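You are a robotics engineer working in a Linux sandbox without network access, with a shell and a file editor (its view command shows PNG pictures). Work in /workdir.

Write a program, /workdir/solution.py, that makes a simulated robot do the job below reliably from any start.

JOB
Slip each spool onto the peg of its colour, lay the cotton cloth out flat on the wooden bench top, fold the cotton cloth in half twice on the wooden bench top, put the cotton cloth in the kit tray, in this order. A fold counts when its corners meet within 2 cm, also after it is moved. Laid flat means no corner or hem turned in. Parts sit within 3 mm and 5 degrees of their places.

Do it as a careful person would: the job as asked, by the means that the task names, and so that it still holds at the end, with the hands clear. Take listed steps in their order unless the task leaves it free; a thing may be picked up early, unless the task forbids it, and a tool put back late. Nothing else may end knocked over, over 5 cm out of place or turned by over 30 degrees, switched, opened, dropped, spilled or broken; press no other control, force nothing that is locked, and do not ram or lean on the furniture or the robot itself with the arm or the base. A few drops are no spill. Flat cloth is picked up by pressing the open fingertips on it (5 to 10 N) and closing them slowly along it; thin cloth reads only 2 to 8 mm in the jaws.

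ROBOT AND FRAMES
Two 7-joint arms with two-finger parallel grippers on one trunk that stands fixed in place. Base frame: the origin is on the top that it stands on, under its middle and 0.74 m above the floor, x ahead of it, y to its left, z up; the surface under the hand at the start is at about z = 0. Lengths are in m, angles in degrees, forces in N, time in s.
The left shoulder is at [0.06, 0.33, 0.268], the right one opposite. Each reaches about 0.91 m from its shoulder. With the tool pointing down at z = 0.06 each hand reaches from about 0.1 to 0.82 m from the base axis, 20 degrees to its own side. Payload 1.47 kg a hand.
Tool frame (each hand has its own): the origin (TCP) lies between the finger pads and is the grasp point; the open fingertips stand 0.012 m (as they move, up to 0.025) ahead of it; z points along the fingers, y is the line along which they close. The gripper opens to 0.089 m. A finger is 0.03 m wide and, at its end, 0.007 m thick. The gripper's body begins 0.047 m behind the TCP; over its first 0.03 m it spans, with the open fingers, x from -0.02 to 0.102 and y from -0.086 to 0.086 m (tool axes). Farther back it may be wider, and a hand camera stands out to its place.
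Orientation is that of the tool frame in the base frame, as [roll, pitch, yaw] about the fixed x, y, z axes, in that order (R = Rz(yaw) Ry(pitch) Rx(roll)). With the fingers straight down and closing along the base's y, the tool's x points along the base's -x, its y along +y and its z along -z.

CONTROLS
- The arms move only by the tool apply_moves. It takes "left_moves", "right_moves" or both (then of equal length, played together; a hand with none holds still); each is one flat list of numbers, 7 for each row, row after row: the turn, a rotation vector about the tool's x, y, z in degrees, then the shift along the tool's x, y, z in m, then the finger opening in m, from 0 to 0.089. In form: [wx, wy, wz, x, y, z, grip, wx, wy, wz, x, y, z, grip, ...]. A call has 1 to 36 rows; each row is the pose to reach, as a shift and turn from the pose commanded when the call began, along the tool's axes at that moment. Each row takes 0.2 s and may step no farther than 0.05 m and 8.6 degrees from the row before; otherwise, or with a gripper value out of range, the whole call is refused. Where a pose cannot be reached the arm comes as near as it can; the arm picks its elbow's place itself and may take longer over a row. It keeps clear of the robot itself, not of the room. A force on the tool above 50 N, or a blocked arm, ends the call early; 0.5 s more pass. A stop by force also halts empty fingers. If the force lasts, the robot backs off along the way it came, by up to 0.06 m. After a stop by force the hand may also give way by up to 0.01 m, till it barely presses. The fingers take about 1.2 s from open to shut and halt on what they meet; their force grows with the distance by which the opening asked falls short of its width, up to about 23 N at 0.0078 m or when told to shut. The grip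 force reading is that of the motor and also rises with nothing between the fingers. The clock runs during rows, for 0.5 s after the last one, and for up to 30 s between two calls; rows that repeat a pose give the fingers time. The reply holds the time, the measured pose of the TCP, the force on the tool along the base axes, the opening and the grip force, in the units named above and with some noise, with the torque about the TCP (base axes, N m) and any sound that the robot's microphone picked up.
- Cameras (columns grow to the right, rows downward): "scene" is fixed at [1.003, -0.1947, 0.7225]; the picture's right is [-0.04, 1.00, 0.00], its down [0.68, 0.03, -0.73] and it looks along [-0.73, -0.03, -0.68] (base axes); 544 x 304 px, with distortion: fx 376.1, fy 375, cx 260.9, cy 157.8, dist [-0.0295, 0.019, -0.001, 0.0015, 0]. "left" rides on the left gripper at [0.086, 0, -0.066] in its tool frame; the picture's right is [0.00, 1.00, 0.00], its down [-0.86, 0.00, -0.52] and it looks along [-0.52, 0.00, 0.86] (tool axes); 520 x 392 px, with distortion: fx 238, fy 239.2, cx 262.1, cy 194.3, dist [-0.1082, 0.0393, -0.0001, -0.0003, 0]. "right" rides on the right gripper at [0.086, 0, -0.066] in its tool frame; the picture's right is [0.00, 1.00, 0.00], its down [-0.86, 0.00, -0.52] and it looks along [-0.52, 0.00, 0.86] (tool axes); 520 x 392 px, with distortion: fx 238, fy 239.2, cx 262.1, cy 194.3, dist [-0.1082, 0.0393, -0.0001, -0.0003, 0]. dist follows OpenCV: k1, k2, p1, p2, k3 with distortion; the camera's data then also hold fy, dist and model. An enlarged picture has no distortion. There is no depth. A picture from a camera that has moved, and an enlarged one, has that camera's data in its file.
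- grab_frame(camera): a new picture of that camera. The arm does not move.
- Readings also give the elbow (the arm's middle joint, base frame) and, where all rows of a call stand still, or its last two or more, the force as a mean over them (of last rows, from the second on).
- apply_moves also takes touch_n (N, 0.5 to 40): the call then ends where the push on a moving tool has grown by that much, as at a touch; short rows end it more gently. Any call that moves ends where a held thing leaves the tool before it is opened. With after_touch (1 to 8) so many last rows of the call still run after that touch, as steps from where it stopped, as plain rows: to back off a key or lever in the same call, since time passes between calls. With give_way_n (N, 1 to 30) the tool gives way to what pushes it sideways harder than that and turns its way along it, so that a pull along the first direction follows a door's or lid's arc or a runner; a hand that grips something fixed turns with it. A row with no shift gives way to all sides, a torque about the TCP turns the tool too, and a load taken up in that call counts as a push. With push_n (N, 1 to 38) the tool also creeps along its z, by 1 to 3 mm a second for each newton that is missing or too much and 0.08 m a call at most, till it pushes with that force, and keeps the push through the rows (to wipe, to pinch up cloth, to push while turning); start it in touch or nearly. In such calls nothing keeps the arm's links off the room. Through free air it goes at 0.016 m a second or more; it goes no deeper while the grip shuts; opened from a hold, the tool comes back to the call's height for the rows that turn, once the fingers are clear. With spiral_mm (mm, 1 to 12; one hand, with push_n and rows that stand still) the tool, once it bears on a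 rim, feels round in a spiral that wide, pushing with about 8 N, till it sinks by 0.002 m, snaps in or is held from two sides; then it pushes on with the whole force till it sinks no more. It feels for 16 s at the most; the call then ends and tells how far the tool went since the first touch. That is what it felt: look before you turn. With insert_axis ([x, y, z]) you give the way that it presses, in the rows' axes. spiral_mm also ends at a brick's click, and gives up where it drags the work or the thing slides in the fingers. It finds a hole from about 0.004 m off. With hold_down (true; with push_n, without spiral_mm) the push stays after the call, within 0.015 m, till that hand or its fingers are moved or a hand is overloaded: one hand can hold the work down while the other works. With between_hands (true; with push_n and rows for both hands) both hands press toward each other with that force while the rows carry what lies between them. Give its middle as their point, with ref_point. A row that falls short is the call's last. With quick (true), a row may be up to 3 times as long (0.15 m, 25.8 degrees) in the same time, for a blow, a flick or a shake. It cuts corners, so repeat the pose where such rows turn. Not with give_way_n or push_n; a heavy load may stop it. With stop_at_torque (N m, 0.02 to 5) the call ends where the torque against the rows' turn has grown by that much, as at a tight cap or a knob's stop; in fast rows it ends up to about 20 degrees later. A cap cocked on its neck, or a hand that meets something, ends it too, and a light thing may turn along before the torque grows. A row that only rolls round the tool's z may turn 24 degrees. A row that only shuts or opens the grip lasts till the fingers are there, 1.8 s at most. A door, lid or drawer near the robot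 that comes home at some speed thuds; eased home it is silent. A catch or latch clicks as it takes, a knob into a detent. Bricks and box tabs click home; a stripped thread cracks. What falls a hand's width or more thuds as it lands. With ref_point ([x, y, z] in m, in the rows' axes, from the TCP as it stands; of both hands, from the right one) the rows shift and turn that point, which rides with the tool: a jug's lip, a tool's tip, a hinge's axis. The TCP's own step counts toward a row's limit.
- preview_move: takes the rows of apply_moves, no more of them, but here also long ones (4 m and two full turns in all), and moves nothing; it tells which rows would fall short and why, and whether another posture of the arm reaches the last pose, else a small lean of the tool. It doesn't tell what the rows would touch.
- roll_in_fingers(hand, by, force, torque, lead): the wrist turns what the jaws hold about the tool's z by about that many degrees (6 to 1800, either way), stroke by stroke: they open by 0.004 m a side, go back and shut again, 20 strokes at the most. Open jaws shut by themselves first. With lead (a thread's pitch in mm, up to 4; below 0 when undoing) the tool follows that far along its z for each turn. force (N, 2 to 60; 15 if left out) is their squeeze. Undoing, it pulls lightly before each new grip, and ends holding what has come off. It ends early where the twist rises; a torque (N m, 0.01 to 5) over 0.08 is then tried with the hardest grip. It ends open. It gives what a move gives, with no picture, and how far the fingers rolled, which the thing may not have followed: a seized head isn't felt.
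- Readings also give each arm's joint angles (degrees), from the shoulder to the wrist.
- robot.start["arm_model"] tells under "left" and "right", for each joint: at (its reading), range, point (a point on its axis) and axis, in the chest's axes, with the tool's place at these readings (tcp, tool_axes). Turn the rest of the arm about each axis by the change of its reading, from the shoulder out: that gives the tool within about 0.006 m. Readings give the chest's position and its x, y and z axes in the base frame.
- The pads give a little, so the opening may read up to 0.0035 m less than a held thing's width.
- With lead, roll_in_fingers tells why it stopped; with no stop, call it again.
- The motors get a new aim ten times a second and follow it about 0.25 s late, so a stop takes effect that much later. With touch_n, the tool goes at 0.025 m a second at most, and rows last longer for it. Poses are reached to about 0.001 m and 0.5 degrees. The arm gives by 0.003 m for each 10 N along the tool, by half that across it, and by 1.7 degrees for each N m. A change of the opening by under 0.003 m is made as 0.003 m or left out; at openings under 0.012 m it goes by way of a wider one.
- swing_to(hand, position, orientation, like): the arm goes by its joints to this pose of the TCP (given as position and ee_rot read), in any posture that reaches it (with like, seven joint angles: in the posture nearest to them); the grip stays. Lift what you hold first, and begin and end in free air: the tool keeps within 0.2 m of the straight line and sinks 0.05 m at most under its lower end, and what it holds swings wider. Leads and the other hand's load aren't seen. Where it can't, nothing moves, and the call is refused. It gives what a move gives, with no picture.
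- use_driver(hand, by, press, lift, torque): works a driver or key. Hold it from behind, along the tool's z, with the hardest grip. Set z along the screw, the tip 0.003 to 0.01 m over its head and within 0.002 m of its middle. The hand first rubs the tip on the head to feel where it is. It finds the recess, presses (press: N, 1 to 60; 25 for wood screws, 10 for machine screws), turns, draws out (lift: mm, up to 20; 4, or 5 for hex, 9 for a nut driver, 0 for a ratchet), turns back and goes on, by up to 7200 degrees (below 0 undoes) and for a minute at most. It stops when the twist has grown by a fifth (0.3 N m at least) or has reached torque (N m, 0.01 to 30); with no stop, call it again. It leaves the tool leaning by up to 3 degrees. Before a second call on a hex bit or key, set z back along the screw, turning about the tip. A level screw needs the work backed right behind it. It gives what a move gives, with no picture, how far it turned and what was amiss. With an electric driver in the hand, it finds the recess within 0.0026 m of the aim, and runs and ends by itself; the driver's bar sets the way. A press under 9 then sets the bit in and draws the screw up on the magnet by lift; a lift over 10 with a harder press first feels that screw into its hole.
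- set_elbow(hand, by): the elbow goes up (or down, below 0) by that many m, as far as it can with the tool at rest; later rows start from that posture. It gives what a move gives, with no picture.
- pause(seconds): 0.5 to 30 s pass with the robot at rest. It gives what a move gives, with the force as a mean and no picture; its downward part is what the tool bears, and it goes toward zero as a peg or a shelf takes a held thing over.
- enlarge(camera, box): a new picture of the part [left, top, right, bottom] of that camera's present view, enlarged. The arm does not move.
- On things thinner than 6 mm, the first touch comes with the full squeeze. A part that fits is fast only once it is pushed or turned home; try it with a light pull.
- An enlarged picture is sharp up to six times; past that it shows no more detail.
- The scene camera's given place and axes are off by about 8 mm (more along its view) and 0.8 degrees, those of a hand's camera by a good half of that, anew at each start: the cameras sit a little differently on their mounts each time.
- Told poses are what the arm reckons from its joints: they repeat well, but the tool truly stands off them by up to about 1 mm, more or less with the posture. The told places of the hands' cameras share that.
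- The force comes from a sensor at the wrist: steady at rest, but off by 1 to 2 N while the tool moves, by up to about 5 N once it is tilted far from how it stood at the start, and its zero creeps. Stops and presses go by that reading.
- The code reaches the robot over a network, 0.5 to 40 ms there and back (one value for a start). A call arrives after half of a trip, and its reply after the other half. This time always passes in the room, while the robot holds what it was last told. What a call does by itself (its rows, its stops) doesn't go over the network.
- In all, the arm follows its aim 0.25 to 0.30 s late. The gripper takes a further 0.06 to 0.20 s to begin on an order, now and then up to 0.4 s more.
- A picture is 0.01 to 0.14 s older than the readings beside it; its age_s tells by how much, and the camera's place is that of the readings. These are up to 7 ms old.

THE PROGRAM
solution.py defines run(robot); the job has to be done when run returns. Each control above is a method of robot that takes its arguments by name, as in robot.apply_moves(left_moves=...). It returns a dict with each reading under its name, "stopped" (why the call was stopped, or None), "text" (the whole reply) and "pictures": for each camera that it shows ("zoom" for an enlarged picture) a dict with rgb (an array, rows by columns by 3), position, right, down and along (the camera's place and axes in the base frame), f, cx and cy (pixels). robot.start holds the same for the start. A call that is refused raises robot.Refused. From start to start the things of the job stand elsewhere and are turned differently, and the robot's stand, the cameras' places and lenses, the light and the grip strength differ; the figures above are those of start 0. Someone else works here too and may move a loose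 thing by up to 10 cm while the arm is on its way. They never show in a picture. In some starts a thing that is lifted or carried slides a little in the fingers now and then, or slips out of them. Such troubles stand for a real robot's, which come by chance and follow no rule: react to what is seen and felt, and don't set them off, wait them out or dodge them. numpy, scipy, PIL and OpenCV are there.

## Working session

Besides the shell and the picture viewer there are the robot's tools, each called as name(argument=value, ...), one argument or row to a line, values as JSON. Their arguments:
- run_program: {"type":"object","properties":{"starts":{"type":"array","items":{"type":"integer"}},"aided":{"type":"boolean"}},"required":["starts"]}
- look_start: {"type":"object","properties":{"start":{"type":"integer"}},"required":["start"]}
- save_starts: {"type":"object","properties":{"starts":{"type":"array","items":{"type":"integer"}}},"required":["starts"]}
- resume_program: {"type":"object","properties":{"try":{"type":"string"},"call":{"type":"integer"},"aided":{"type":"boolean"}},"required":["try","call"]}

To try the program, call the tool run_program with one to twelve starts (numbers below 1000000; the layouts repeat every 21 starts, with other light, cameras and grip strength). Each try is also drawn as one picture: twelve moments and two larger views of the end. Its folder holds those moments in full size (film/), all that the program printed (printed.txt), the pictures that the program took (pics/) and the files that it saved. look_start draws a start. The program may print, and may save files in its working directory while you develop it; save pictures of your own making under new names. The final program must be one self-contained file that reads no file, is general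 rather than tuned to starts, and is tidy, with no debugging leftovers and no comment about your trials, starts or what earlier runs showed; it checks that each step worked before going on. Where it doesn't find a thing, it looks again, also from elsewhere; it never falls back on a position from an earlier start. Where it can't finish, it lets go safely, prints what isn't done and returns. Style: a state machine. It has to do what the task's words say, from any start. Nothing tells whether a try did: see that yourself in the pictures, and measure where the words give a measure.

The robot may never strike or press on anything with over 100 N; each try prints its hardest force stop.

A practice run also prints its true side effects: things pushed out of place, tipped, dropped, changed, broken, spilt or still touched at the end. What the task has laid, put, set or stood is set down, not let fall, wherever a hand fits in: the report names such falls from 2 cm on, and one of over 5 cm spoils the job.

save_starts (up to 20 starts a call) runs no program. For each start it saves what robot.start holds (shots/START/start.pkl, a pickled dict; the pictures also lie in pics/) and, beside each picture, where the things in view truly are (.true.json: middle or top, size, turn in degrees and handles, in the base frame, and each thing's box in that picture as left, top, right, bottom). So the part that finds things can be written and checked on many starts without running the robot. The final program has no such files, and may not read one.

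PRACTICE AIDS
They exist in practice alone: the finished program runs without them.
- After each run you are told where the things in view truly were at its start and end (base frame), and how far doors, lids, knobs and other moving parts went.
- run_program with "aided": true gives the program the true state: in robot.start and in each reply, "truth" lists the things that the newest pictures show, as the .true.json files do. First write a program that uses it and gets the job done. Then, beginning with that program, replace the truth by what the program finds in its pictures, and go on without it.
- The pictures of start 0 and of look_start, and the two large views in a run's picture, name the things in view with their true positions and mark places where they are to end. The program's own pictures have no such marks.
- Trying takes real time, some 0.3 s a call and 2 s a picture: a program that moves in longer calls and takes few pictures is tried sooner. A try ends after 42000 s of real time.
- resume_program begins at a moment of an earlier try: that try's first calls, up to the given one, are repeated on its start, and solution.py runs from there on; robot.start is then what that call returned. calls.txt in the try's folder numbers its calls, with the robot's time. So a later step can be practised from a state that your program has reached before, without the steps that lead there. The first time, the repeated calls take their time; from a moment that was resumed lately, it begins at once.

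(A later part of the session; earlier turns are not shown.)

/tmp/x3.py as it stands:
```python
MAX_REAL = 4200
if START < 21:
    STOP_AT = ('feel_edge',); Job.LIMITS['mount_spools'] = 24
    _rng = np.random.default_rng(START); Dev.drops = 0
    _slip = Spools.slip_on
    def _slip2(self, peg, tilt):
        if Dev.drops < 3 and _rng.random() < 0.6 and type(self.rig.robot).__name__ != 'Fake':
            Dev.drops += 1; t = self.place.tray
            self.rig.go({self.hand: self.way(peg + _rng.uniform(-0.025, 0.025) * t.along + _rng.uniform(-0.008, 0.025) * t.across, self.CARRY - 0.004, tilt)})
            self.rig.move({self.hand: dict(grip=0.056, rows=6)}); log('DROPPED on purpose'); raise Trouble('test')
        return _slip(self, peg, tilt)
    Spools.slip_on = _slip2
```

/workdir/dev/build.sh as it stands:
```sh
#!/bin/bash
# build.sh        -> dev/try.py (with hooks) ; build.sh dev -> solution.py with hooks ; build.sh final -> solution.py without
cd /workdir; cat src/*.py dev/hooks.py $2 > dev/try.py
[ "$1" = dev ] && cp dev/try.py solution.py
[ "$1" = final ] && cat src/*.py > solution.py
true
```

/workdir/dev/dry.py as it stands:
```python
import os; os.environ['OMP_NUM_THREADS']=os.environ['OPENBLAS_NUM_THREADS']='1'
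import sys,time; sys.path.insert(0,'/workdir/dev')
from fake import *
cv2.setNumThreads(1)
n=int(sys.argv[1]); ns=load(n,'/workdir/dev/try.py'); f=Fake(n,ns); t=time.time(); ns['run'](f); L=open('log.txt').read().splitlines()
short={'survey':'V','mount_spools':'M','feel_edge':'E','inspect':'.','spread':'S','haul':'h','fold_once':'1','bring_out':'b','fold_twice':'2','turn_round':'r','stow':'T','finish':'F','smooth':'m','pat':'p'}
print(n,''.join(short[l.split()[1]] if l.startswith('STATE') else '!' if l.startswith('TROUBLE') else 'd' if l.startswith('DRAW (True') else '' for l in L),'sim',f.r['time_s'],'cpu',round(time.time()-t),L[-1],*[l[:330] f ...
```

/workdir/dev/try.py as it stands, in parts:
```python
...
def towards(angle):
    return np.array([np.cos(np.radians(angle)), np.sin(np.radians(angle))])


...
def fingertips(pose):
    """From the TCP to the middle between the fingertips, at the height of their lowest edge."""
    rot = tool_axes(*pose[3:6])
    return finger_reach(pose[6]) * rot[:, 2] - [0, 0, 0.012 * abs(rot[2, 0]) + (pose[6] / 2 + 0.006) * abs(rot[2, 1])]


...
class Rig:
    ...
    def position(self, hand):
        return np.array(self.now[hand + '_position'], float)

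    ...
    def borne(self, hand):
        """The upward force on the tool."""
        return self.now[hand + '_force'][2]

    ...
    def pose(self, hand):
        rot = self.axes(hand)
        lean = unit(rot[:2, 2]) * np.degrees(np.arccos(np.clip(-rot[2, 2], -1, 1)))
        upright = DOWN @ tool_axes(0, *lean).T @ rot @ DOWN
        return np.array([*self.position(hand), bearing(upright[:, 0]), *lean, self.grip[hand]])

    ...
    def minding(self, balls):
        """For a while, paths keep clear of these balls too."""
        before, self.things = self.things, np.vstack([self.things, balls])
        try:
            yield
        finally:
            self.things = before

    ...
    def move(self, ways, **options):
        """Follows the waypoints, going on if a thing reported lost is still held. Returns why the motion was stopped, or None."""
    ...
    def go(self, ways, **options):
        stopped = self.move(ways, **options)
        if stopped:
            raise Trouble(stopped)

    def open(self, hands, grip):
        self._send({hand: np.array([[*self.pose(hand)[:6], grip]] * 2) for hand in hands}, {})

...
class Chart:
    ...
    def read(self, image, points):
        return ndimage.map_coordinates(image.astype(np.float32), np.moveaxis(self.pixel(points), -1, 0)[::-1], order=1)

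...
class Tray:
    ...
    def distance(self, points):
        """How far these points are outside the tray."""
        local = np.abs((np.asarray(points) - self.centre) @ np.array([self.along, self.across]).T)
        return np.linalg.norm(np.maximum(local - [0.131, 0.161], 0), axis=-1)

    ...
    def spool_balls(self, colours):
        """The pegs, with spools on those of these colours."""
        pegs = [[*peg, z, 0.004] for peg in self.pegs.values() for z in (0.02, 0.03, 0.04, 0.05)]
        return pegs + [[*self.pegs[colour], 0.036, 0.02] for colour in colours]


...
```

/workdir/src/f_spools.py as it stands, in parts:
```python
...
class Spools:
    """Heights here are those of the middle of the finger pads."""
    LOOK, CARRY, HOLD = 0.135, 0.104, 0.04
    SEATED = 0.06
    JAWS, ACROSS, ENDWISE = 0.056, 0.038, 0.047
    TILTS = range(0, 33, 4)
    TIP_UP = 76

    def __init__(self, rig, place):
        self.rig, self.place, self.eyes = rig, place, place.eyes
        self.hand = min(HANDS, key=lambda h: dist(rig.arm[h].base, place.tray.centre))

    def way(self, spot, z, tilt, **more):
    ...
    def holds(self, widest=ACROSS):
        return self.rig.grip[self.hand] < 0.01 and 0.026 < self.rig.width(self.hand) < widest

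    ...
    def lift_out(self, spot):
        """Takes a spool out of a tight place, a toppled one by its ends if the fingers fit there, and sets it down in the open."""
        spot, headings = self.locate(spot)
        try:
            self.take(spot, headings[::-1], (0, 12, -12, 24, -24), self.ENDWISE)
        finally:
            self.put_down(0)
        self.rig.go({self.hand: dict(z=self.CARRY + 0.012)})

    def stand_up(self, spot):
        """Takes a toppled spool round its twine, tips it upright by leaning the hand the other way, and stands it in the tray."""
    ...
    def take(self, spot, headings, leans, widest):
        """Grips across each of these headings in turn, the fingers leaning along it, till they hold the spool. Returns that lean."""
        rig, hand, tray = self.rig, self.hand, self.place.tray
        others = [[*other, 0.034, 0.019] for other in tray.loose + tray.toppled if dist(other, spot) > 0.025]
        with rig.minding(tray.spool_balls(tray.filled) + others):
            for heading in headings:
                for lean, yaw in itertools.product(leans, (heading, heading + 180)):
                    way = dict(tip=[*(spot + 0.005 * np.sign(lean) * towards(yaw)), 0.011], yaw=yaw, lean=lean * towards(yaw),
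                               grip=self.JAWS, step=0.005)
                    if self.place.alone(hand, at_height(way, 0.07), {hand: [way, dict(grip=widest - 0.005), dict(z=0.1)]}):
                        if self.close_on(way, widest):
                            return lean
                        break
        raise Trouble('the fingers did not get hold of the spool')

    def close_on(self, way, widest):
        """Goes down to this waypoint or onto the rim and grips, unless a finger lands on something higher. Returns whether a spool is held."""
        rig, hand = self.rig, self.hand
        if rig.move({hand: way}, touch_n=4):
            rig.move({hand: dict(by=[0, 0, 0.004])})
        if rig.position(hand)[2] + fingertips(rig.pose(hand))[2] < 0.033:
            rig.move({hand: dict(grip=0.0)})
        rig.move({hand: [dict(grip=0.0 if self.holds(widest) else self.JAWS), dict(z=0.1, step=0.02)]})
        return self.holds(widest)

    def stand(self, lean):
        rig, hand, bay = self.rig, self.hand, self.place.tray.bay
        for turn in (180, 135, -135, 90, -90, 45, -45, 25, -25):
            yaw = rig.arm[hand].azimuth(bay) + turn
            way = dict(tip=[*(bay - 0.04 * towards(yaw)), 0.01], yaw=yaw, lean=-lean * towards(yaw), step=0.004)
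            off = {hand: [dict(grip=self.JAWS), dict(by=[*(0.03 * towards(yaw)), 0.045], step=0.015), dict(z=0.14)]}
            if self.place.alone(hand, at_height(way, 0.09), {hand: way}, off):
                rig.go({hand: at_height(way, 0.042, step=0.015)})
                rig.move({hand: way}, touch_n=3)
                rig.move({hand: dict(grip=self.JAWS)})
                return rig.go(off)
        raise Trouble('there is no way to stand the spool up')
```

```bash
cd /workdir; cat dev/hooks.py; cat dev/dryall.sh; tail -60 runs/055_start10/log.txt | cut -c1-220
```

```text
# ---- development hooks (not part of the final program)
import os, pickle, time, traceback
START = int(os.getcwd().split('start')[-1].split('_')[0])
_LOG = open('log.txt', 'w')
def log(*a): print(' '.join(map(str, a)).replace('np.float64', '').replace('np.', ''), file=_LOG, flush=True)
def print(*a, **k):
    import builtins
    builtins.print(*a, **(k or dict(file=_LOG, flush=True)))
def mm(x): return np.round(np.asarray(x, float) * 1000).astype(int).tolist()
class Dev: t = 0; n = 0; truth = None; t0 = time.time(); tag = ''; job = None; why = None; cloth = None
def tcloth(): return Dev.cloth
def tspread():
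    c = np.array(Dev.cloth['own_corners']); d = sorted(dist(a, b) for i, a in enumerate(c) for b in c[:i]); return mm([d[1], d[-1]])
def show(tag=''):
    c = tcloth()
    if c: log('TRUE', tag, 'call', Dev.n, mm(c['own_corners']), 'open', c['lies_open'], 'top', c['top_z'], 'spread', tspread())
_call = Rig.call
def _logged(self, control, **kw):
    r = _call(self, control, **kw)
    Dev.n += 1
    if r.get('truth'):
        Dev.truth = r['truth']; Dev.cloth = next((t for t in Dev.truth if 'cloth' in t['name'] and 'own_corners' in t), Dev.cloth)
    if 'left_position' in r and not r.get('pictures'):
        opt = ' '.join(f'{k}={v}' for k, v in kw.items() if k not in ('left_moves', 'right_moves', 'like', 'position', 'orientation', 'hand', 'insert_axis'))
        Dev.t = r['time_s']
        for h in HANDS:
            if h + '_moves' in kw or kw.get('hand') == h:
                log(f"  [{Dev.n}] t={r['time_s']} {h[0]}{' swing' * (control == 'swing_to')} p={self.position(h).round(4).tolist()} o={[round(x) for x in self.pose(h)[3:6]]} F={r[h+'_force']} w={self.width(h)} gf={r[h+'_gripper_force']} j={[round(x) for x in self.joints(h)]} {opt} {'STOP '+r['stopped'][:110] if r['stopped'] else ''}")
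        if 'spiral_mm' in kw: log('   TEXT', r.get('text', '')[-300:].replace('\n', ' '))
    return r
Rig.call = _logged
_view = Eyes._view
def _view2(self, hand, picture):
    v = _view(self, hand, picture)
    if type(self.rig.robot).__name__ != 'Fake' or os.environ.get('KEEP'):
        pickle.dump(dict(pic=picture, cam=hand, truth=Dev.truth, wood=v.wood, fix=self.fix[hand], r={k: x for k, x in self.rig.now.items() if k not in ('pictures', 'truth', 'text', 'arm_model')}), open(f"k{Dev.n:03d}_{Dev.tag}_{hand}.pkl", 'wb'))
    return v
Eyes._view = _view2
def explain(rig,balls):
    R=Arm.RADII; out={}
    D=spatial.distance.cdist(balls['left'],balls['right'])-R[:,None]-R; out['arms%s'%(tuple(int(i) for i in np.unravel_index(D.argmin(),D.shape)),)]=D.min()
    out['rack']=(np.linalg.norm(np.maximum(balls['right'][:,:2]-[rig.RACK_FRONT,rig.right_edge-0.015],0),axis=1)-R).min()
    for h,own in balls.items():
        h=h[0]; out[h+'wall']=(own[:,0]-R).min()-rig.REAR_LIMIT
        out[h+'bench']=(np.linalg.norm(np.maximum(own[Arm.PALM,::2]-[rig.front,0],0),axis=1)-R[Arm.PALM]).min()
        out[h+'sway']=rig.ELBOW_SWAY-abs((own[5,:2]-own[2,:2])@perp(unit(own[11,:2]-own[2,:2])))
        D=spatial.distance.cdist(own,rig.things[:,:3])-R[:,None]-rig.things[:,3]; i,j=np.unravel_index(D.argmin(),D.shape); out[f"{h}{i}{'pole' if j<len(Rig.POLE) else 'spool' if j>=len(rig.things)-4 else 'rim'}"]=D.min()
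        out[h+'self']=(np.linalg.norm(own[Arm.HAND,None]-own[:3],axis=2)-R[Arm.HAND,None]-R[:3]).min()+0.015
    k=min(out,key=out.get); return f'{k}{out[k]*1000:.0f}'
class Lazy:
    def __init__(s, *a): s.a = a
    def __repr__(s): return explain(*s.a)
_inv, _gap = Arm.inverse, Rig.gap
def _inv2(self, q, position, rot, **k):
    r = _inv(self, q, position, rot, **k)
    if r is None: Dev.why = f'IK{self.hand[0]}{mm(position)}{np.round(q).astype(int).tolist()}'.replace(' ', '')
    return r
def _gap2(self, balls):
    v = _gap(self, balls)
    if v < 0:
        Dev.why = Lazy(self, dict(balls))
    return v
Arm.inverse, Rig.gap = _inv2, _gap2
def _state(name):
    f = getattr(Job, name)
    def g(self):
        Dev.job = self; Dev.tag = name + (str(dict(spread=0, flat=0, puckered=0, strip=1).get(self.form, 2)) if name == 'inspect' else ''); c0 = time.process_time()
        log('STATE', name, 't', Dev.t, 'real', round(time.time() - Dev.t0))
        if name in globals().get('STOP_AT', ()) or time.time() - Dev.t0 > globals().get('MAX_REAL', 5400): return 'end'
        try:
            r = f(self)
        except Trouble as e:
            log('TROUBLE', e, [f'{x.name}:{x.lineno}' for x in traceback.extract_tb(e.__traceback__)[1:]], Dev.why); show('trouble'); raise
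        except Exception:
            log('CRASH', traceback.format_exc()); raise
        if name == 'survey':
            p = self.place; log('SURVEY', 'front', mm(self.rig.front), 'right', mm(self.rig.right_edge), 'tray', mm(p.tray.centre), 'cloth', mm(p.cloth_at), {h: (mm(x[:3]), np.degrees(x[3:]).round(2).tolist()) for h, x in p.eyes.fix.items()})
        if name == 'mount_spools': log('SPOOLS', [(mm(t['centre']), t['tilt']) for t in Dev.truth or [] if 'spool' in t['name']], 'filled', self.place.tray.filled, 'pegs', mm(list(self.place.tray.pegs.values())))
        if name == 'feel_edge': log('FRONT', round(self.rig.front, 4))
        if name == 'inspect':
            c = self.cloth; fr = c.frame()
            log('SEEN', Dev.tag, 'area', round(c.area / SIZE ** 2, 3), 'cut', int(c.cut.sum()), fr and ('corners', mm(fr[0]), 'sides', mm(np.linalg.norm(fr[0] - np.roll(fr[0], 1, 0), axis=1)), 'gaps', mm(fr[1])), '->', r); show(Dev.tag)
        if time.process_time() - c0 > 5: log('  cpu', round(time.process_time() - c0))
        return r
    setattr(Job, name, g)
for _n in Job.LIMITS: _state(_n)
def _trace(cls, name, say):
    f = getattr(cls, name)
    def g(self, *a, **k):
        try: r = f(self, *a, **k)
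        except Trouble: log(name.upper(), 'failed', say(self, None, *a, **k)); raise
        log(name.upper(), say(self, r, *a, **k)); return r
    setattr(cls, name, g)
_w = lambda s: [(s.rig.width(h), s.rig.now[h + '_gripper_force']) for h in HANDS]
_trace(Fingers, 'pinch', lambda s, r, ways, d: ({h: (mm(w['tip'][:2]), round(w['yaw']), np.round(w['lean']).tolist()) for h, w in ways.items()}, _w(s)))
_trace(Spreading, 'lay_by', lambda s, r, facing, ends: (r, facing, [(mm(ends[h].place), getattr(Dev, 'worths', {}).get(id(ends[h]), 0)) for h in HANDS], mm(s.place.cloth_at) if r else str(Dev.why)))
_trace(Spreading, 'draw', lambda s, r, c, f, t: (r, mm(c.place), round(c.clean, 2), mm(t)))
_trace(Brink, 'clamp', lambda s, r, front, *a: (r, {h: mm(x) for h, x in front.items()}, _w(s)) if r is not False else (r, Dev.why))
_trace(Folding, 'first', lambda s, r, *a: mm(s.place.cloth_at))
_trace(Stowing, 'stow', lambda s, r, *a: (mm(s.place.tray.bay), round(bearing(s.place.tray.along)), s.rig.pose('left')[3:6].round().tolist()))
_trace(Spools, 'slip_on', lambda s, r, peg, tilt: (r, np.round(peg * 1000, 1).tolist(), tilt, round(s.height(), 4)))
_share = hanging_depths
def hanging_depths(view, left, right):
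    v = _share(view, left, right); log('HANG', round(np.median(v), 3), 'span', mm(dist(left, right)), 'max', round(v.max(), 3)); show('hang')
    pickle.dump(dict(pic=view.picture, cam='scene', truth=Dev.truth, wood=view.wood, tips=(left, right), r={}), open(f'k{Dev.n:03d}_hang_scene.pkl', 'wb')); return v
_choices = Spreading.choices
def _choices2(self, cloth):
    r = _choices(self, cloth); Dev.worths = {}
    for k, (w, a, b) in enumerate(r): Dev.worths[id(a)] = Dev.worths[id(b)] = f"{'fresh' if a.jaws < 0.045 else '#'}{k}:{w:.1f}"
    log('CHOICES', 'stale', self.stale, [(round(float(w), 1), mm(a.place), mm(b.place)) for w, a, b in r[:4]]); return r
Spreading.choices = _choices2
_trace(Spools, 'lift_out', lambda s, r, spot: (mm(spot), [(mm(t['centre']), t['tilt'], t['yaw']) for t in Dev.truth or [] if 'spool' in t['name']]))
_trace(Spools, 'stand_up', lambda s, r, spot: (mm(spot), [(mm(t['centre']), t['tilt'], t['yaw']) for t in Dev.truth or [] if 'spool' in t['name']]))
_trace(Spools, 'take', lambda s, r, spot, axis, *a: (r, mm(spot), axis, Dev.why, s.rig.pose(s.hand)[3:6].round().tolist(), [(mm(t['centre']), t['tilt'], t['yaw']) for t in Dev.truth or [] if 'spool' in t['name'] and t['tilt'] > 5]))
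_carry = Fingers.carry
def _carry2(self, ways):
    _carry(self, ways)
    if Dev.tag in ('fold_twice', 'stow') and len(ways['left']) == 2 and max(map(self.rig.width, HANDS)) > 0.005 and type(self.rig.robot).__name__ != 'Fake':
        self.place.eyes.wide(max(HANDS, key=self.rig.width))
Fingers.carry = _carry2
_trace(Fingers, 'stroke', lambda s, r, corners, centre, pull=0.0: (r, {h: mm(c) for h, c in corners.items()}, 'pull', mm(pull), '' if r else Dev.why))
def _dragged(self, corner, f=Folding.dragged):
    r = f(self, corner); log('DRAGGED', mm(corner), round(float(r) * 1000, 1)); show('k=.82'); return r
Folding.dragged = _dragged
_carry_b = Fingers.carry
def _carry3(self, ways):
    _carry_b(self, ways)
    if Dev.tag == 'fold_twice' and len(ways['left']) == 2 and type(self.rig.robot).__name__ != 'Fake':
        self.place.eyes.wide('right'); show('clamp' if 'by' not in ways['left'][0] else 'landed')
Fingers.carry = _carry3
_carry_c = Fingers.carry
def _carry4(self, ways):
    if Dev.tag == 'spread' and len(ways['left']) == 6 and ways['left'][1].get('rows') == 6:
        rows = (self.rig.plan(ways) or [None])[0]
        log('LAYPATH', [mm(np.array(ways['left'][k]['p'])[::2]) for k in (0, -1)], rows and {h: np.round(min(r, key=lambda x: x[0])[3:6]).tolist() for h, r in rows.items()})
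    _carry_c(self, ways)
Fingers.carry = _carry4
#!/bin/bash
cd /workdir; echo ${@:-$(seq 0 20)} | tr ' ' '\n' | xargs -P 2 -I{} sh -c 'python3 dev/dry.py {} 2>&1 | tail -3' | sort -n
  [187] t=323.0 l swing p=[0.332, 0.368, 0.4588] o=[-172, 4, 0] F=[0.0, 0.8, 0.1] w=0.056 gf=0.1 j=[-8, -36, 0, 111, 0, 101, 0]  
  [188] t=324.2 l p=[0.3327, 0.3685, 0.4574] o=[-172, 4, 0] F=[-0.2, 0.7, 0.5] w=0.0888 gf=0.1 j=[-8, -36, 0, 111, 0, 101, 0]  
  [190] t=328.5 l swing p=[0.2927, 0.1529, 0.1622] o=[-115, 7, 16] F=[0.0, 0.8, 0.8] w=0.0888 gf=0.1 j=[46, -25, 2, 152, -17, 61, 122]  
TAKE failed (None, [312, 194], range(160, -20, -20), rack84, [-115.0, 7.0, 16.0], [([316, 210, 32], 46, -128.0), ([302, 392, 22], 90, -165.0)])
  [192] t=331.2 l p=[0.2926, 0.153, 0.1621] o=[-115, 7, 15] F=[-0.4, 0.8, 0.4] w=0.056 gf=0.0 j=[46, -25, 2, 152, -17, 61, 122]  
LIFT_OUT failed ([319, 210], [([316, 210, 32], 46, -128.0), ([283, 235, 27], 0, -91.0), ([345, 312, 27], 0, -49.0), ([302, 392, 22], 90, -165.0)])
TROUBLE the fingers did not get hold of the spool ['mount_spools:2043', 'g:2242', 'lift_out:1303', 'g:2242', 'take:1331'] rack84
TRUE trouble call 192 [[157, -471, 1], [246, -443, 18], [344, -434, 2], [171, -297, 1]] open 0.24 top 0.078 spread [100, 221]
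mount_spools: the fingers did not get hold of the spool
STATE mount_spools t 331.2 real 374
  [193] t=334.4 l swing p=[0.3318, 0.3678, 0.4581] o=[-172, 4, 0] F=[-0.1, 1.1, 0.6] w=0.056 gf=0.0 j=[-8, -36, 0, 111, 0, 101, 0]  
  [194] t=335.7 l p=[0.3322, 0.3678, 0.4579] o=[-172, 4, 0] F=[-0.3, 0.8, 0.5] w=0.0888 gf=0.0 j=[-8, -36, 0, 111, 0, 101, 0]  
  [196] t=339.9 l swing p=[0.2919, 0.1529, 0.1624] o=[-115, 7, 15] F=[-0.2, 1.0, 0.4] w=0.0888 gf=0.0 j=[46, -26, 2, 153, -17, 61, 122]  
TAKE failed (None, [312, 194], range(160, -20, -20), rack84, [-115.0, 7.0, 15.0], [([316, 210, 32], 46, -128.0), ([302, 392, 22], 90, -165.0)])
  [198] t=342.7 l p=[0.2919, 0.1529, 0.1623] o=[-115, 7, 15] F=[0.0, 1.0, 0.6] w=0.056 gf=0.1 j=[46, -26, 2, 153, -17, 61, 122]  
LIFT_OUT failed ([319, 210], [([316, 210, 32], 46, -128.0), ([283, 235, 27], 0, -91.0), ([345, 312, 27], 0, -49.0), ([302, 392, 22], 90, -165.0)])
TROUBLE the fingers did not get hold of the spool ['mount_spools:2043', 'g:2242', 'lift_out:1303', 'g:2242', 'take:1331'] rack84
TRUE trouble call 198 [[157, -471, 1], [246, -443, 18], [344, -434, 2], [171, -297, 1]] open 0.24 top 0.078 spread [100, 221]
mount_spools: the fingers did not get hold of the spool
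STATE mount_spools t 342.7 real 385
  [199] t=345.9 l swing p=[0.3324, 0.3683, 0.4581] o=[-172, 4, 1] F=[0.1, 0.9, 0.3] w=0.056 gf=0.0 j=[-8, -36, 0, 111, 0, 100, 0]  
  [200] t=346.6 l p=[0.3317, 0.3671, 0.4586] o=[-172, 4, 1] F=[0.0, 0.8, 0.6] w=0.0888 gf=0.1 j=[-8, -36, 0, 111, 0, 101, 0]  
  [202] t=350.9 l swing p=[0.2917, 0.1526, 0.1617] o=[-115, 7, 15] F=[-0.1, 0.8, 0.7] w=0.0888 gf=0.0 j=[46, -26, 2, 153, -17, 60, 122]  
TAKE failed (None, [312, 194], range(160, -20, -20), rack84, [-115.0, 7.0, 15.0], [([316, 210, 32], 46, -128.0), ([302, 392, 22], 90, -165.0)])
  [204] t=353.7 l p=[0.2921, 0.1526, 0.1621] o=[-115, 7, 15] F=[0.0, 0.8, 0.5] w=0.056 gf=0.2 j=[46, -26, 2, 153, -17, 60, 122]  
LIFT_OUT failed ([319, 210], [([316, 210, 32], 46, -128.0), ([283, 235, 27], 0, -91.0), ([345, 312, 27], 0, -49.0), ([302, 392, 22], 90, -165.0)])
TROUBLE the fingers did not get hold of the spool ['mount_spools:2043', 'g:2242', 'lift_out:1303', 'g:2242', 'take:1331'] rack84
TRUE trouble call 204 [[157, -471, 1], [246, -443, 18], [344, -434, 2], [171, -297, 1]] open 0.24 top 0.078 spread [100, 221]
mount_spools: the fingers did not get hold of the spool
STATE mount_spools t 353.7 real 396
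  [205] t=356.9 l swing p=[0.3321, 0.3675, 0.4585] o=[-172, 4, 1] F=[-0.2, 0.9, 0.2] w=0.056 gf=0.0 j=[-7, -36, 0, 111, 0, 101, 0]  
  [206] t=358.2 l p=[0.332, 0.3676, 0.4585] o=[-172, 4, 1] F=[-0.4, 0.8, 0.4] w=0.0888 gf=0.1 j=[-7, -36, 0, 111, 0, 101, 0]  
  [208] t=362.5 l swing p=[0.2924, 0.1535, 0.1617] o=[-115, 7, 15] F=[-0.1, 0.7, 0.3] w=0.0888 gf=0.0 j=[46, -25, 2, 153, -17, 61, 122]  
TAKE failed (None, [312, 194], range(160, -20, -20), rack84, [-115.0, 7.0, 15.0], [([316, 210, 32], 46, -128.0), ([302, 392, 22], 90, -165.0)])
  [210] t=365.3 l p=[0.2927, 0.1532, 0.1621] o=[-115, 7, 15] F=[0.2, 1.0, 0.7] w=0.056 gf=0.1 j=[46, -25, 2, 153, -17, 61, 122]  
LIFT_OUT failed ([319, 210], [([316, 210, 32], 46, -128.0), ([283, 235, 27], 0, -91.0), ([345, 312, 27], 0, -49.0), ([302, 392, 22], 90, -165.0)])
TROUBLE the fingers did not get hold of the spool ['mount_spools:2043', 'g:2242', 'lift_out:1303', 'g:2242', 'take:1331'] rack84
TRUE trouble call 210 [[157, -471, 1], [246, -443, 18], [344, -434, 2], [171, -297, 1]] open 0.24 top 0.078 spread [100, 221]
mount_spools: the fingers did not get hold of the spool
STATE mount_spools t 365.3 real 408
  [211] t=368.5 l swing p=[0.332, 0.3685, 0.4583] o=[-172, 4, 1] F=[0.0, 0.9, 0.7] w=0.056 gf=0.1 j=[-8, -36, 0, 111, 0, 101, 0]  
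  [212] t=369.8 l p=[0.3321, 0.3684, 0.4581] o=[-172, 4, 1] F=[0.2, 0.8, 0.3] w=0.0888 gf=0.1 j=[-7, -36, 0, 111, 0, 101, 0]  
  [214] t=374.0 l swing p=[0.2897, 0.1511, 0.162] o=[-115, 7, 15] F=[0.1, 0.7, 0.6] w=0.0888 gf=0.1 j=[46, -26, 2, 153, -17, 61, 122]  
TAKE failed (None, [312, 194], range(160, -20, -20), rack84, [-115.0, 7.0, 15.0], [([316, 210, 32], 46, -128.0), ([302, 392, 22], 90, -165.0)])
  [216] t=376.7 l p=[0.2901, 0.1511, 0.1624] o=[-115, 7, 15] F=[-0.1, 0.9, 0.6] w=0.056 gf=0.0 j=[46, -26, 2, 153, -17, 61, 122]  
LIFT_OUT failed ([317, 208], [([316, 210, 32], 46, -128.0), ([283, 235, 27], 0, -91.0), ([345, 312, 27], 0, -49.0), ([302, 392, 22], 90, -165.0)])
TROUBLE the fingers did not get hold of the spool ['mount_spools:2043', 'g:2242', 'lift_out:1303', 'g:2242', 'take:1331'] rack84
TRUE trouble call 216 [[157, -471, 1], [246, -443, 18], [344, -434, 2], [171, -297, 1]] open 0.24 top 0.078 spread [100, 221]
mount_spools: the fingers did not get hold of the spool
STATE mount_spools t 376.7 real 419
  [217] t=379.9 l swing p=[0.3321, 0.3678, 0.4583] o=[-172, 4, 1] F=[-0.1, 0.8, 0.4] w=0.056 gf=0.1 j=[-8, -36, 0, 111, 0, 101, 0]  
  [218] t=380.6 l p=[0.3322, 0.3676, 0.4583] o=[-172, 4, 1] F=[-0.2, 0.7, 0.3] w=0.0888 gf=0.0 j=[-8, -36, 0, 111, 0, 101, 0]  
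  [220] t=384.8 l swing p=[0.2923, 0.1533, 0.162] o=[-115, 7, 16] F=[0.2, 0.7, 0.5] w=0.0888 gf=0.1 j=[46, -26, 2, 153, -17, 61, 122]  
TAKE failed (None, [313, 194], range(160, -20, -20), rack84, [-115.0, 7.0, 16.0], [([316, 210, 32], 46, -128.0), ([302, 392, 22], 90, -165.0)])
  [222] t=387.8 l p=[0.2926, 0.1533, 0.1623] o=[-115, 7, 15] F=[-0.1, 0.6, 0.5] w=0.056 gf=0.0 j=[46, -26, 2, 153, -17, 61, 122]  
LIFT_OUT failed ([319, 210], [([316, 210, 32], 46, -128.0), ([283, 235, 27], 0, -91.0), ([345, 312, 27], 0, -49.0), ([302, 392, 22], 90, -165.0)])
TROUBLE the fingers did not get hold of the spool ['mount_spools:2043', 'g:2242', 'lift_out:1303', 'g:2242', 'take:1331'] rack84
TRUE trouble call 222 [[157, -471, 1], [246, -443, 18], [344, -434, 2], [171, -297, 1]] open 0.24 top 0.078 spread [100, 221]
mount_spools: the fingers did not get hold of the spool
Not done: spools on their pegs, cloth laid quite flat, cloth folded twice, cloth in the tray
```

```bash
cd /workdir; cp -r src /tmp/src_055; python3 - <<'E'
import re
p='src/f_spools.py'; s=open(p).read()
s=s.replace("""        self.rig.go({self.hand: dict(z=self.CARRY + 0.012)})

    def stand_up""","""        self.rig.go({self.hand: dict(z=self.CARRY + 0.012, ease=True)})

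    def stand_up""")
s=s.replace("""        with rig.minding(tray.spool_balls(tray.filled) + others):
            for heading in headings:
                for lean, yaw in itertools.product(leans, (heading, heading + 180)):
                    way = dict(tip=[*(spot + 0.005 * np.sign(lean) * towards(yaw)), 0.011], yaw=yaw""","""        low = self.OVER_RIM if tray.distance(spot) < 0.04 and not tray.holds(spot, 0.09) else 0.011
        with rig.minding(tray.spool_balls(tray.filled) + others):
            for heading in headings:
                for lean, yaw in itertools.product(leans, (heading, heading + 180)):
                    way = dict(tip=[*(spot + 0.005 * np.sign(lean) * towards(yaw)), low], yaw=yaw""")
old=s[s.index("    def close_on("):s.index("    def stand(self, lean)")]
new='''    def close_on(self, way, widest):
        """Goes down to this waypoint and grips, unless a finger lands high. Returns whether a spool came up, and the tray did not."""
        rig, hand = self.rig, self.hand
        rig.move({hand: dict(rows=3)})
        free = rig.borne(hand)
        if rig.move({hand: way}, touch_n=4):
            rig.move({hand: dict(by=[0, 0, 0.004])})
        if rig.position(hand)[2] + fingertips(rig.pose(hand))[2] < self.OVER_RIM + 0.004:
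            rig.move({hand: dict(grip=0.0)})
        if self.holds(widest):
            rig.move({hand: [dict(by=[0, 0, 0.012], step=0.004), dict(rows=4)]})
            if rig.borne(hand) < free - 1.2:
                rig.move({hand: [dict(by=[0, 0, -0.012], step=0.004), dict(grip=self.JAWS)]})
        rig.move({hand: [dict(grip=0.0 if self.holds(widest) else self.JAWS), dict(z=0.1, step=0.02)]})
        return self.holds(widest)

'''
s=s.replace(old,new)
s=s.replace("""    SEATED = 0.06
""","""    SEATED, OVER_RIM = 0.06, 0.029
""")
s=s.replace('''"""Heights here are those of the middle of the finger pads."""''','''"""Heights here are those of the middle of the finger pads, or of the fingertips where a waypoint names these."""''')
open(p,'w').write(s)
E
diff /tmp/src_055/f_spools.py src/f_spools.py; dev/build.sh x; TOPPLE=30 timeout 500 dev/dryall.sh 0 1 3 6 10 12 | cut -c1-200
```

```text
6c6
<     """Heights here are those of the middle of the finger pads."""
---
>     """Heights here are those of the middle of the finger pads, or of the fingertips where a waypoint names these."""
8c8
<     SEATED = 0.06
---
>     SEATED, OVER_RIM = 0.06, 0.029
116c116
<         self.rig.go({self.hand: dict(z=self.CARRY + 0.012)})
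---
>         self.rig.go({self.hand: dict(z=self.CARRY + 0.012, ease=True)})
131a132
>         low = self.OVER_RIM if tray.distance(spot) < 0.04 and not tray.holds(spot, 0.09) else 0.011
135c136
<                     way = dict(tip=[*(spot + 0.005 * np.sign(lean) * towards(yaw)), 0.011], yaw=yaw, lean=lean * towards(yaw),
---
>                     way = dict(tip=[*(spot + 0.005 * np.sign(lean) * towards(yaw)), low], yaw=yaw, lean=lean * towards(yaw),
144c145
<         """Goes down to this waypoint or onto the rim and grips, unless a finger lands on something higher. Returns whether a spool is held."""
---
>         """Goes down to this waypoint and grips, unless a finger lands high. Returns whether a spool came up, and the tray did not."""
145a147,148
>         rig.move({hand: dict(rows=3)})
>         free = rig.borne(hand)
148c151
<         if rig.position(hand)[2] + fingertips(rig.pose(hand))[2] < 0.033:
---
>         if rig.position(hand)[2] + fingertips(rig.pose(hand))[2] < self.OVER_RIM + 0.004:
149a153,156
>         if self.holds(widest):
>             rig.move({hand: [dict(by=[0, 0, 0.012], step=0.004), dict(rows=4)]})
>             if rig.borne(hand) < free - 1.2:
>                 rig.move({hand: [dict(by=[0, 0, -0.012], step=0.004), dict(grip=self.JAWS)]})
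0 VMMMME.Sd.S.h.m.1.b.2.r.b.T.F sim 407.9 cpu 27 The job is done.
1 VMMMME.S.h.m.1.b.2.r.b.T.F sim 361.1 cpu 25 The job is done.
3 VMMMME.Sd.S.h.m.1.b.2.r.b.T.F sim 387.6 cpu 24 The job is done.
6 VMMMME.Sd.S.h.m.1.b.2.r.b.T.F sim 391.5 cpu 26 The job is done.
10 VMMMME.S.h.m.1.b.2.r.b.T.F sim 362.2 cpu 21 The job is done.
12 VMMMME.S.h.m.1.b.2.r.b.T.F sim 365.2 cpu 20 The job is done.
```

```bash
cd /workdir; for s in 3 11 12 10 16 5 7; do echo == $s; grep -E "DROPPED|TAKE|LIFT_OUT|STAND_UP|TROUBLE" runs/055_start$s/log.txt | head -7 | cut -c1-230; done
```

```text
== 3
DROPPED on purpose
TROUBLE test ['mount_spools:2046', 'mount:1241', 'deliver:1259', '_slip2:2299'] lwall-156
TAKE failed (None, [476, 276], (246, 156), rack49, [-114.0, 0.0, 0.0], [([471, 273, 23], 90, 67.0)])
LIFT_OUT failed ([474, 278], [([241, 304, 27], 0, 67.0), ([471, 273, 23], 90, 67.0), ([302, 419, 27], 0, 67.0), ([384, 357, 27], 0, 67.0)])
TROUBLE the fingers did not get hold of the spool ['mount_spools:2043', 'g:2242', 'lift_out:1303', 'g:2242', 'take:1331'] rack49
TAKE failed (None, [472, 274], (246, 156), rack49, [-114.0, 0.0, -0.0], [([470, 274, 23], 90, 67.0)])
LIFT_OUT failed ([471, 276], [([239, 305, 27], 0, 67.0), ([470, 274, 23], 90, 67.0), ([300, 420, 27], 0, 67.0), ([382, 358, 27], 0, 67.0)])
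== 11
DROPPED on purpose
TROUBLE test ['mount_spools:2046', 'mount:1241', 'deliver:1259', '_slip2:2299'] rack-1
TAKE (0, [403, 389], range(160, -20, -20), rack2, [80.0, 0.0, 0.0], [([423, 420, 27], 180, 98.0)])
LIFT_OUT ([402, 389], [([465, 252, 27], 0, 161.0), ([423, 420, 27], 180, 98.0), ([346, 304, 27], 0, 161.0), ([511, 368, 27], 0, -100.0)])
TAKE (0, [423, 421], range(160, -20, -20), lwall-33, [160.0, 0.0, -0.0], [([423, 421, 85], 180, 97.0)])
LIFT_OUT ([422, 420], [([465, 252, 27], 0, 161.0), ([426, 325, 27], 180, 117.0), ([346, 304, 27], 0, 161.0), ([511, 368, 27], 0, -100.0)])
DROPPED on purpose
== 12
DROPPED on purpose
TROUBLE test ['mount_spools:2046', 'mount:1241', 'deliver:1259', '_slip2:2299'] lwall-10
TAKE (24, [212, 253], range(160, -20, -20), rack52, [120.0, -12.0, 21.0], [])
LIFT_OUT ([212, 257], [([453, 334, 27], 0, -102.0), ([351, 367, 27], 0, -55.0), ([417, 208, 27], 0, -102.0), ([324, 253, 27], 0, -102.0)])
DROPPED on purpose
TROUBLE test ['mount_spools:2046', 'mount:1241', 'deliver:1259', '_slip2:2299'] lwall-4
TAKE (12, [267, 424], (126, 36), rack52, [-144.0, -10.0, -7.0], [([267, 424, 86], 76, -51.0)])
== 10
DROPPED on purpose
TROUBLE test ['mount_spools:2046', 'mount:1241', 'deliver:1259', '_slip2:2299'] lwall-89
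TAKE (0, [273, 152], (228, 138), rack84, [138.0, -0.0, -0.0], [([276, 149, 80], 67, -46.0)])
LIFT_OUT ([269, 151], [([356, 363, 27], 0, -21.0), ([362, 128, 27], 0, -47.0), ([474, 308, 27], 0, -21.0), ([400, 286, 23], 90, -97.0)])
DROPPED on purpose
TROUBLE test ['mount_spools:2046', 'mount:1241', 'deliver:1259', '_slip2:2299'] lwall-89
TAKE (0, [406, 123], range(160, -20, -20), lbench90, [160.0, -0.0, -0.0], [([403, 121, 83], 10, -63.0), ([361, 122, 77], 10, -45.0), ([468, 303, 66], 10, -19.0), ([404, 362, 46], 82, 81.0)])
== 16
DROPPED on purpose
TROUBLE test ['mount_spools:2046', 'mount:1241', 'deliver:1259', '_slip2:2299'] lwall-1
TAKE (0, [292, 389], (168, 78), lwall-1, [78.0, 0.0, -0.0], [([292, 389, 74], 90, -13.0)])
LIFT_OUT ([290, 390], [([522, 371, 27], 0, -109.0), ([294, 389, 23], 90, -12.0), ([469, 251, 27], 0, -109.0), ([383, 308, 27], 0, -109.0)])
TAKE (0, [296, 389], (168, 78), lwall-0, [78.0, 0.0, -0.0], [([296, 388, 74], 90, -12.0)])
LIFT_OUT ([293, 390], [([522, 371, 27], 0, -109.0), ([407, 417, 23], 90, 104.0), ([469, 251, 27], 0, -109.0), ([383, 308, 27], 0, -109.0)])
DROPPED on purpose
== 5
DROPPED on purpose
TROUBLE test ['mount_spools:2046', 'mount:1241', 'deliver:1259', '_slip2:2299'] lwall-5
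TAKE (0, [294, 484], (258, 168), rack0, [168.0, -0.0, 0.0], [([295, 484, 72], 90, 168.0)])
LIFT_OUT ([292, 490], [([373, 334, 23], 90, -179.0), ([330, 486, 27], 0, -151.0), ([316, 275, 27], 0, -173.0), ([448, 501, 27], 0, -159.0)])
DROPPED on purpose
TROUBLE test ['mount_spools:2046', 'mount:1241', 'deliver:1259', '_slip2:2299'] lwall-9
TAKE failed (None, [409, 509], (132, 42), rack28, [-62.0, -8.0, 15.0], [([373, 334, 23], 90, -179.0), ([412, 512, 35], 70, -108.0)])
== 7
DROPPED on purpose
TROUBLE test ['mount_spools:2046', 'mount:1241', 'deliver:1259', '_slip2:2299'] lwall-10
TAKE failed (None, [296, 319], range(160, -20, -20), lbench69, [-91.0, 0.0, 17.0], [([301, 318, 44], 16, -116.0)])
LIFT_OUT failed ([290, 327], [([201, 236, 27], 0, -148.0), ([241, 280, 27], 0, -135.0), ([301, 318, 44], 16, -116.0), ([320, 370, 27], 0, -96.0)])
TROUBLE the fingers did not get hold of the spool ['mount_spools:2043', 'g:2242', 'lift_out:1303', 'g:2242', 'take:1331'] lbench69
TAKE failed (None, [296, 319], range(160, -20, -20), lbench69, [-91.0, 0.0, 17.0], [([301, 318, 44], 16, -116.0)])
LIFT_OUT failed ([290, 327], [([201, 236, 27], 0, -148.0), ([241, 280, 27], 0, -135.0), ([301, 318, 44], 16, -116.0), ([320, 370, 27], 0, -96.0)])
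```

```bash
cd /workdir; dev/build.sh dev /tmp/x3.py; python3 -c "import ast;ast.parse(open('solution.py').read())"
```

```text
(no output)
```

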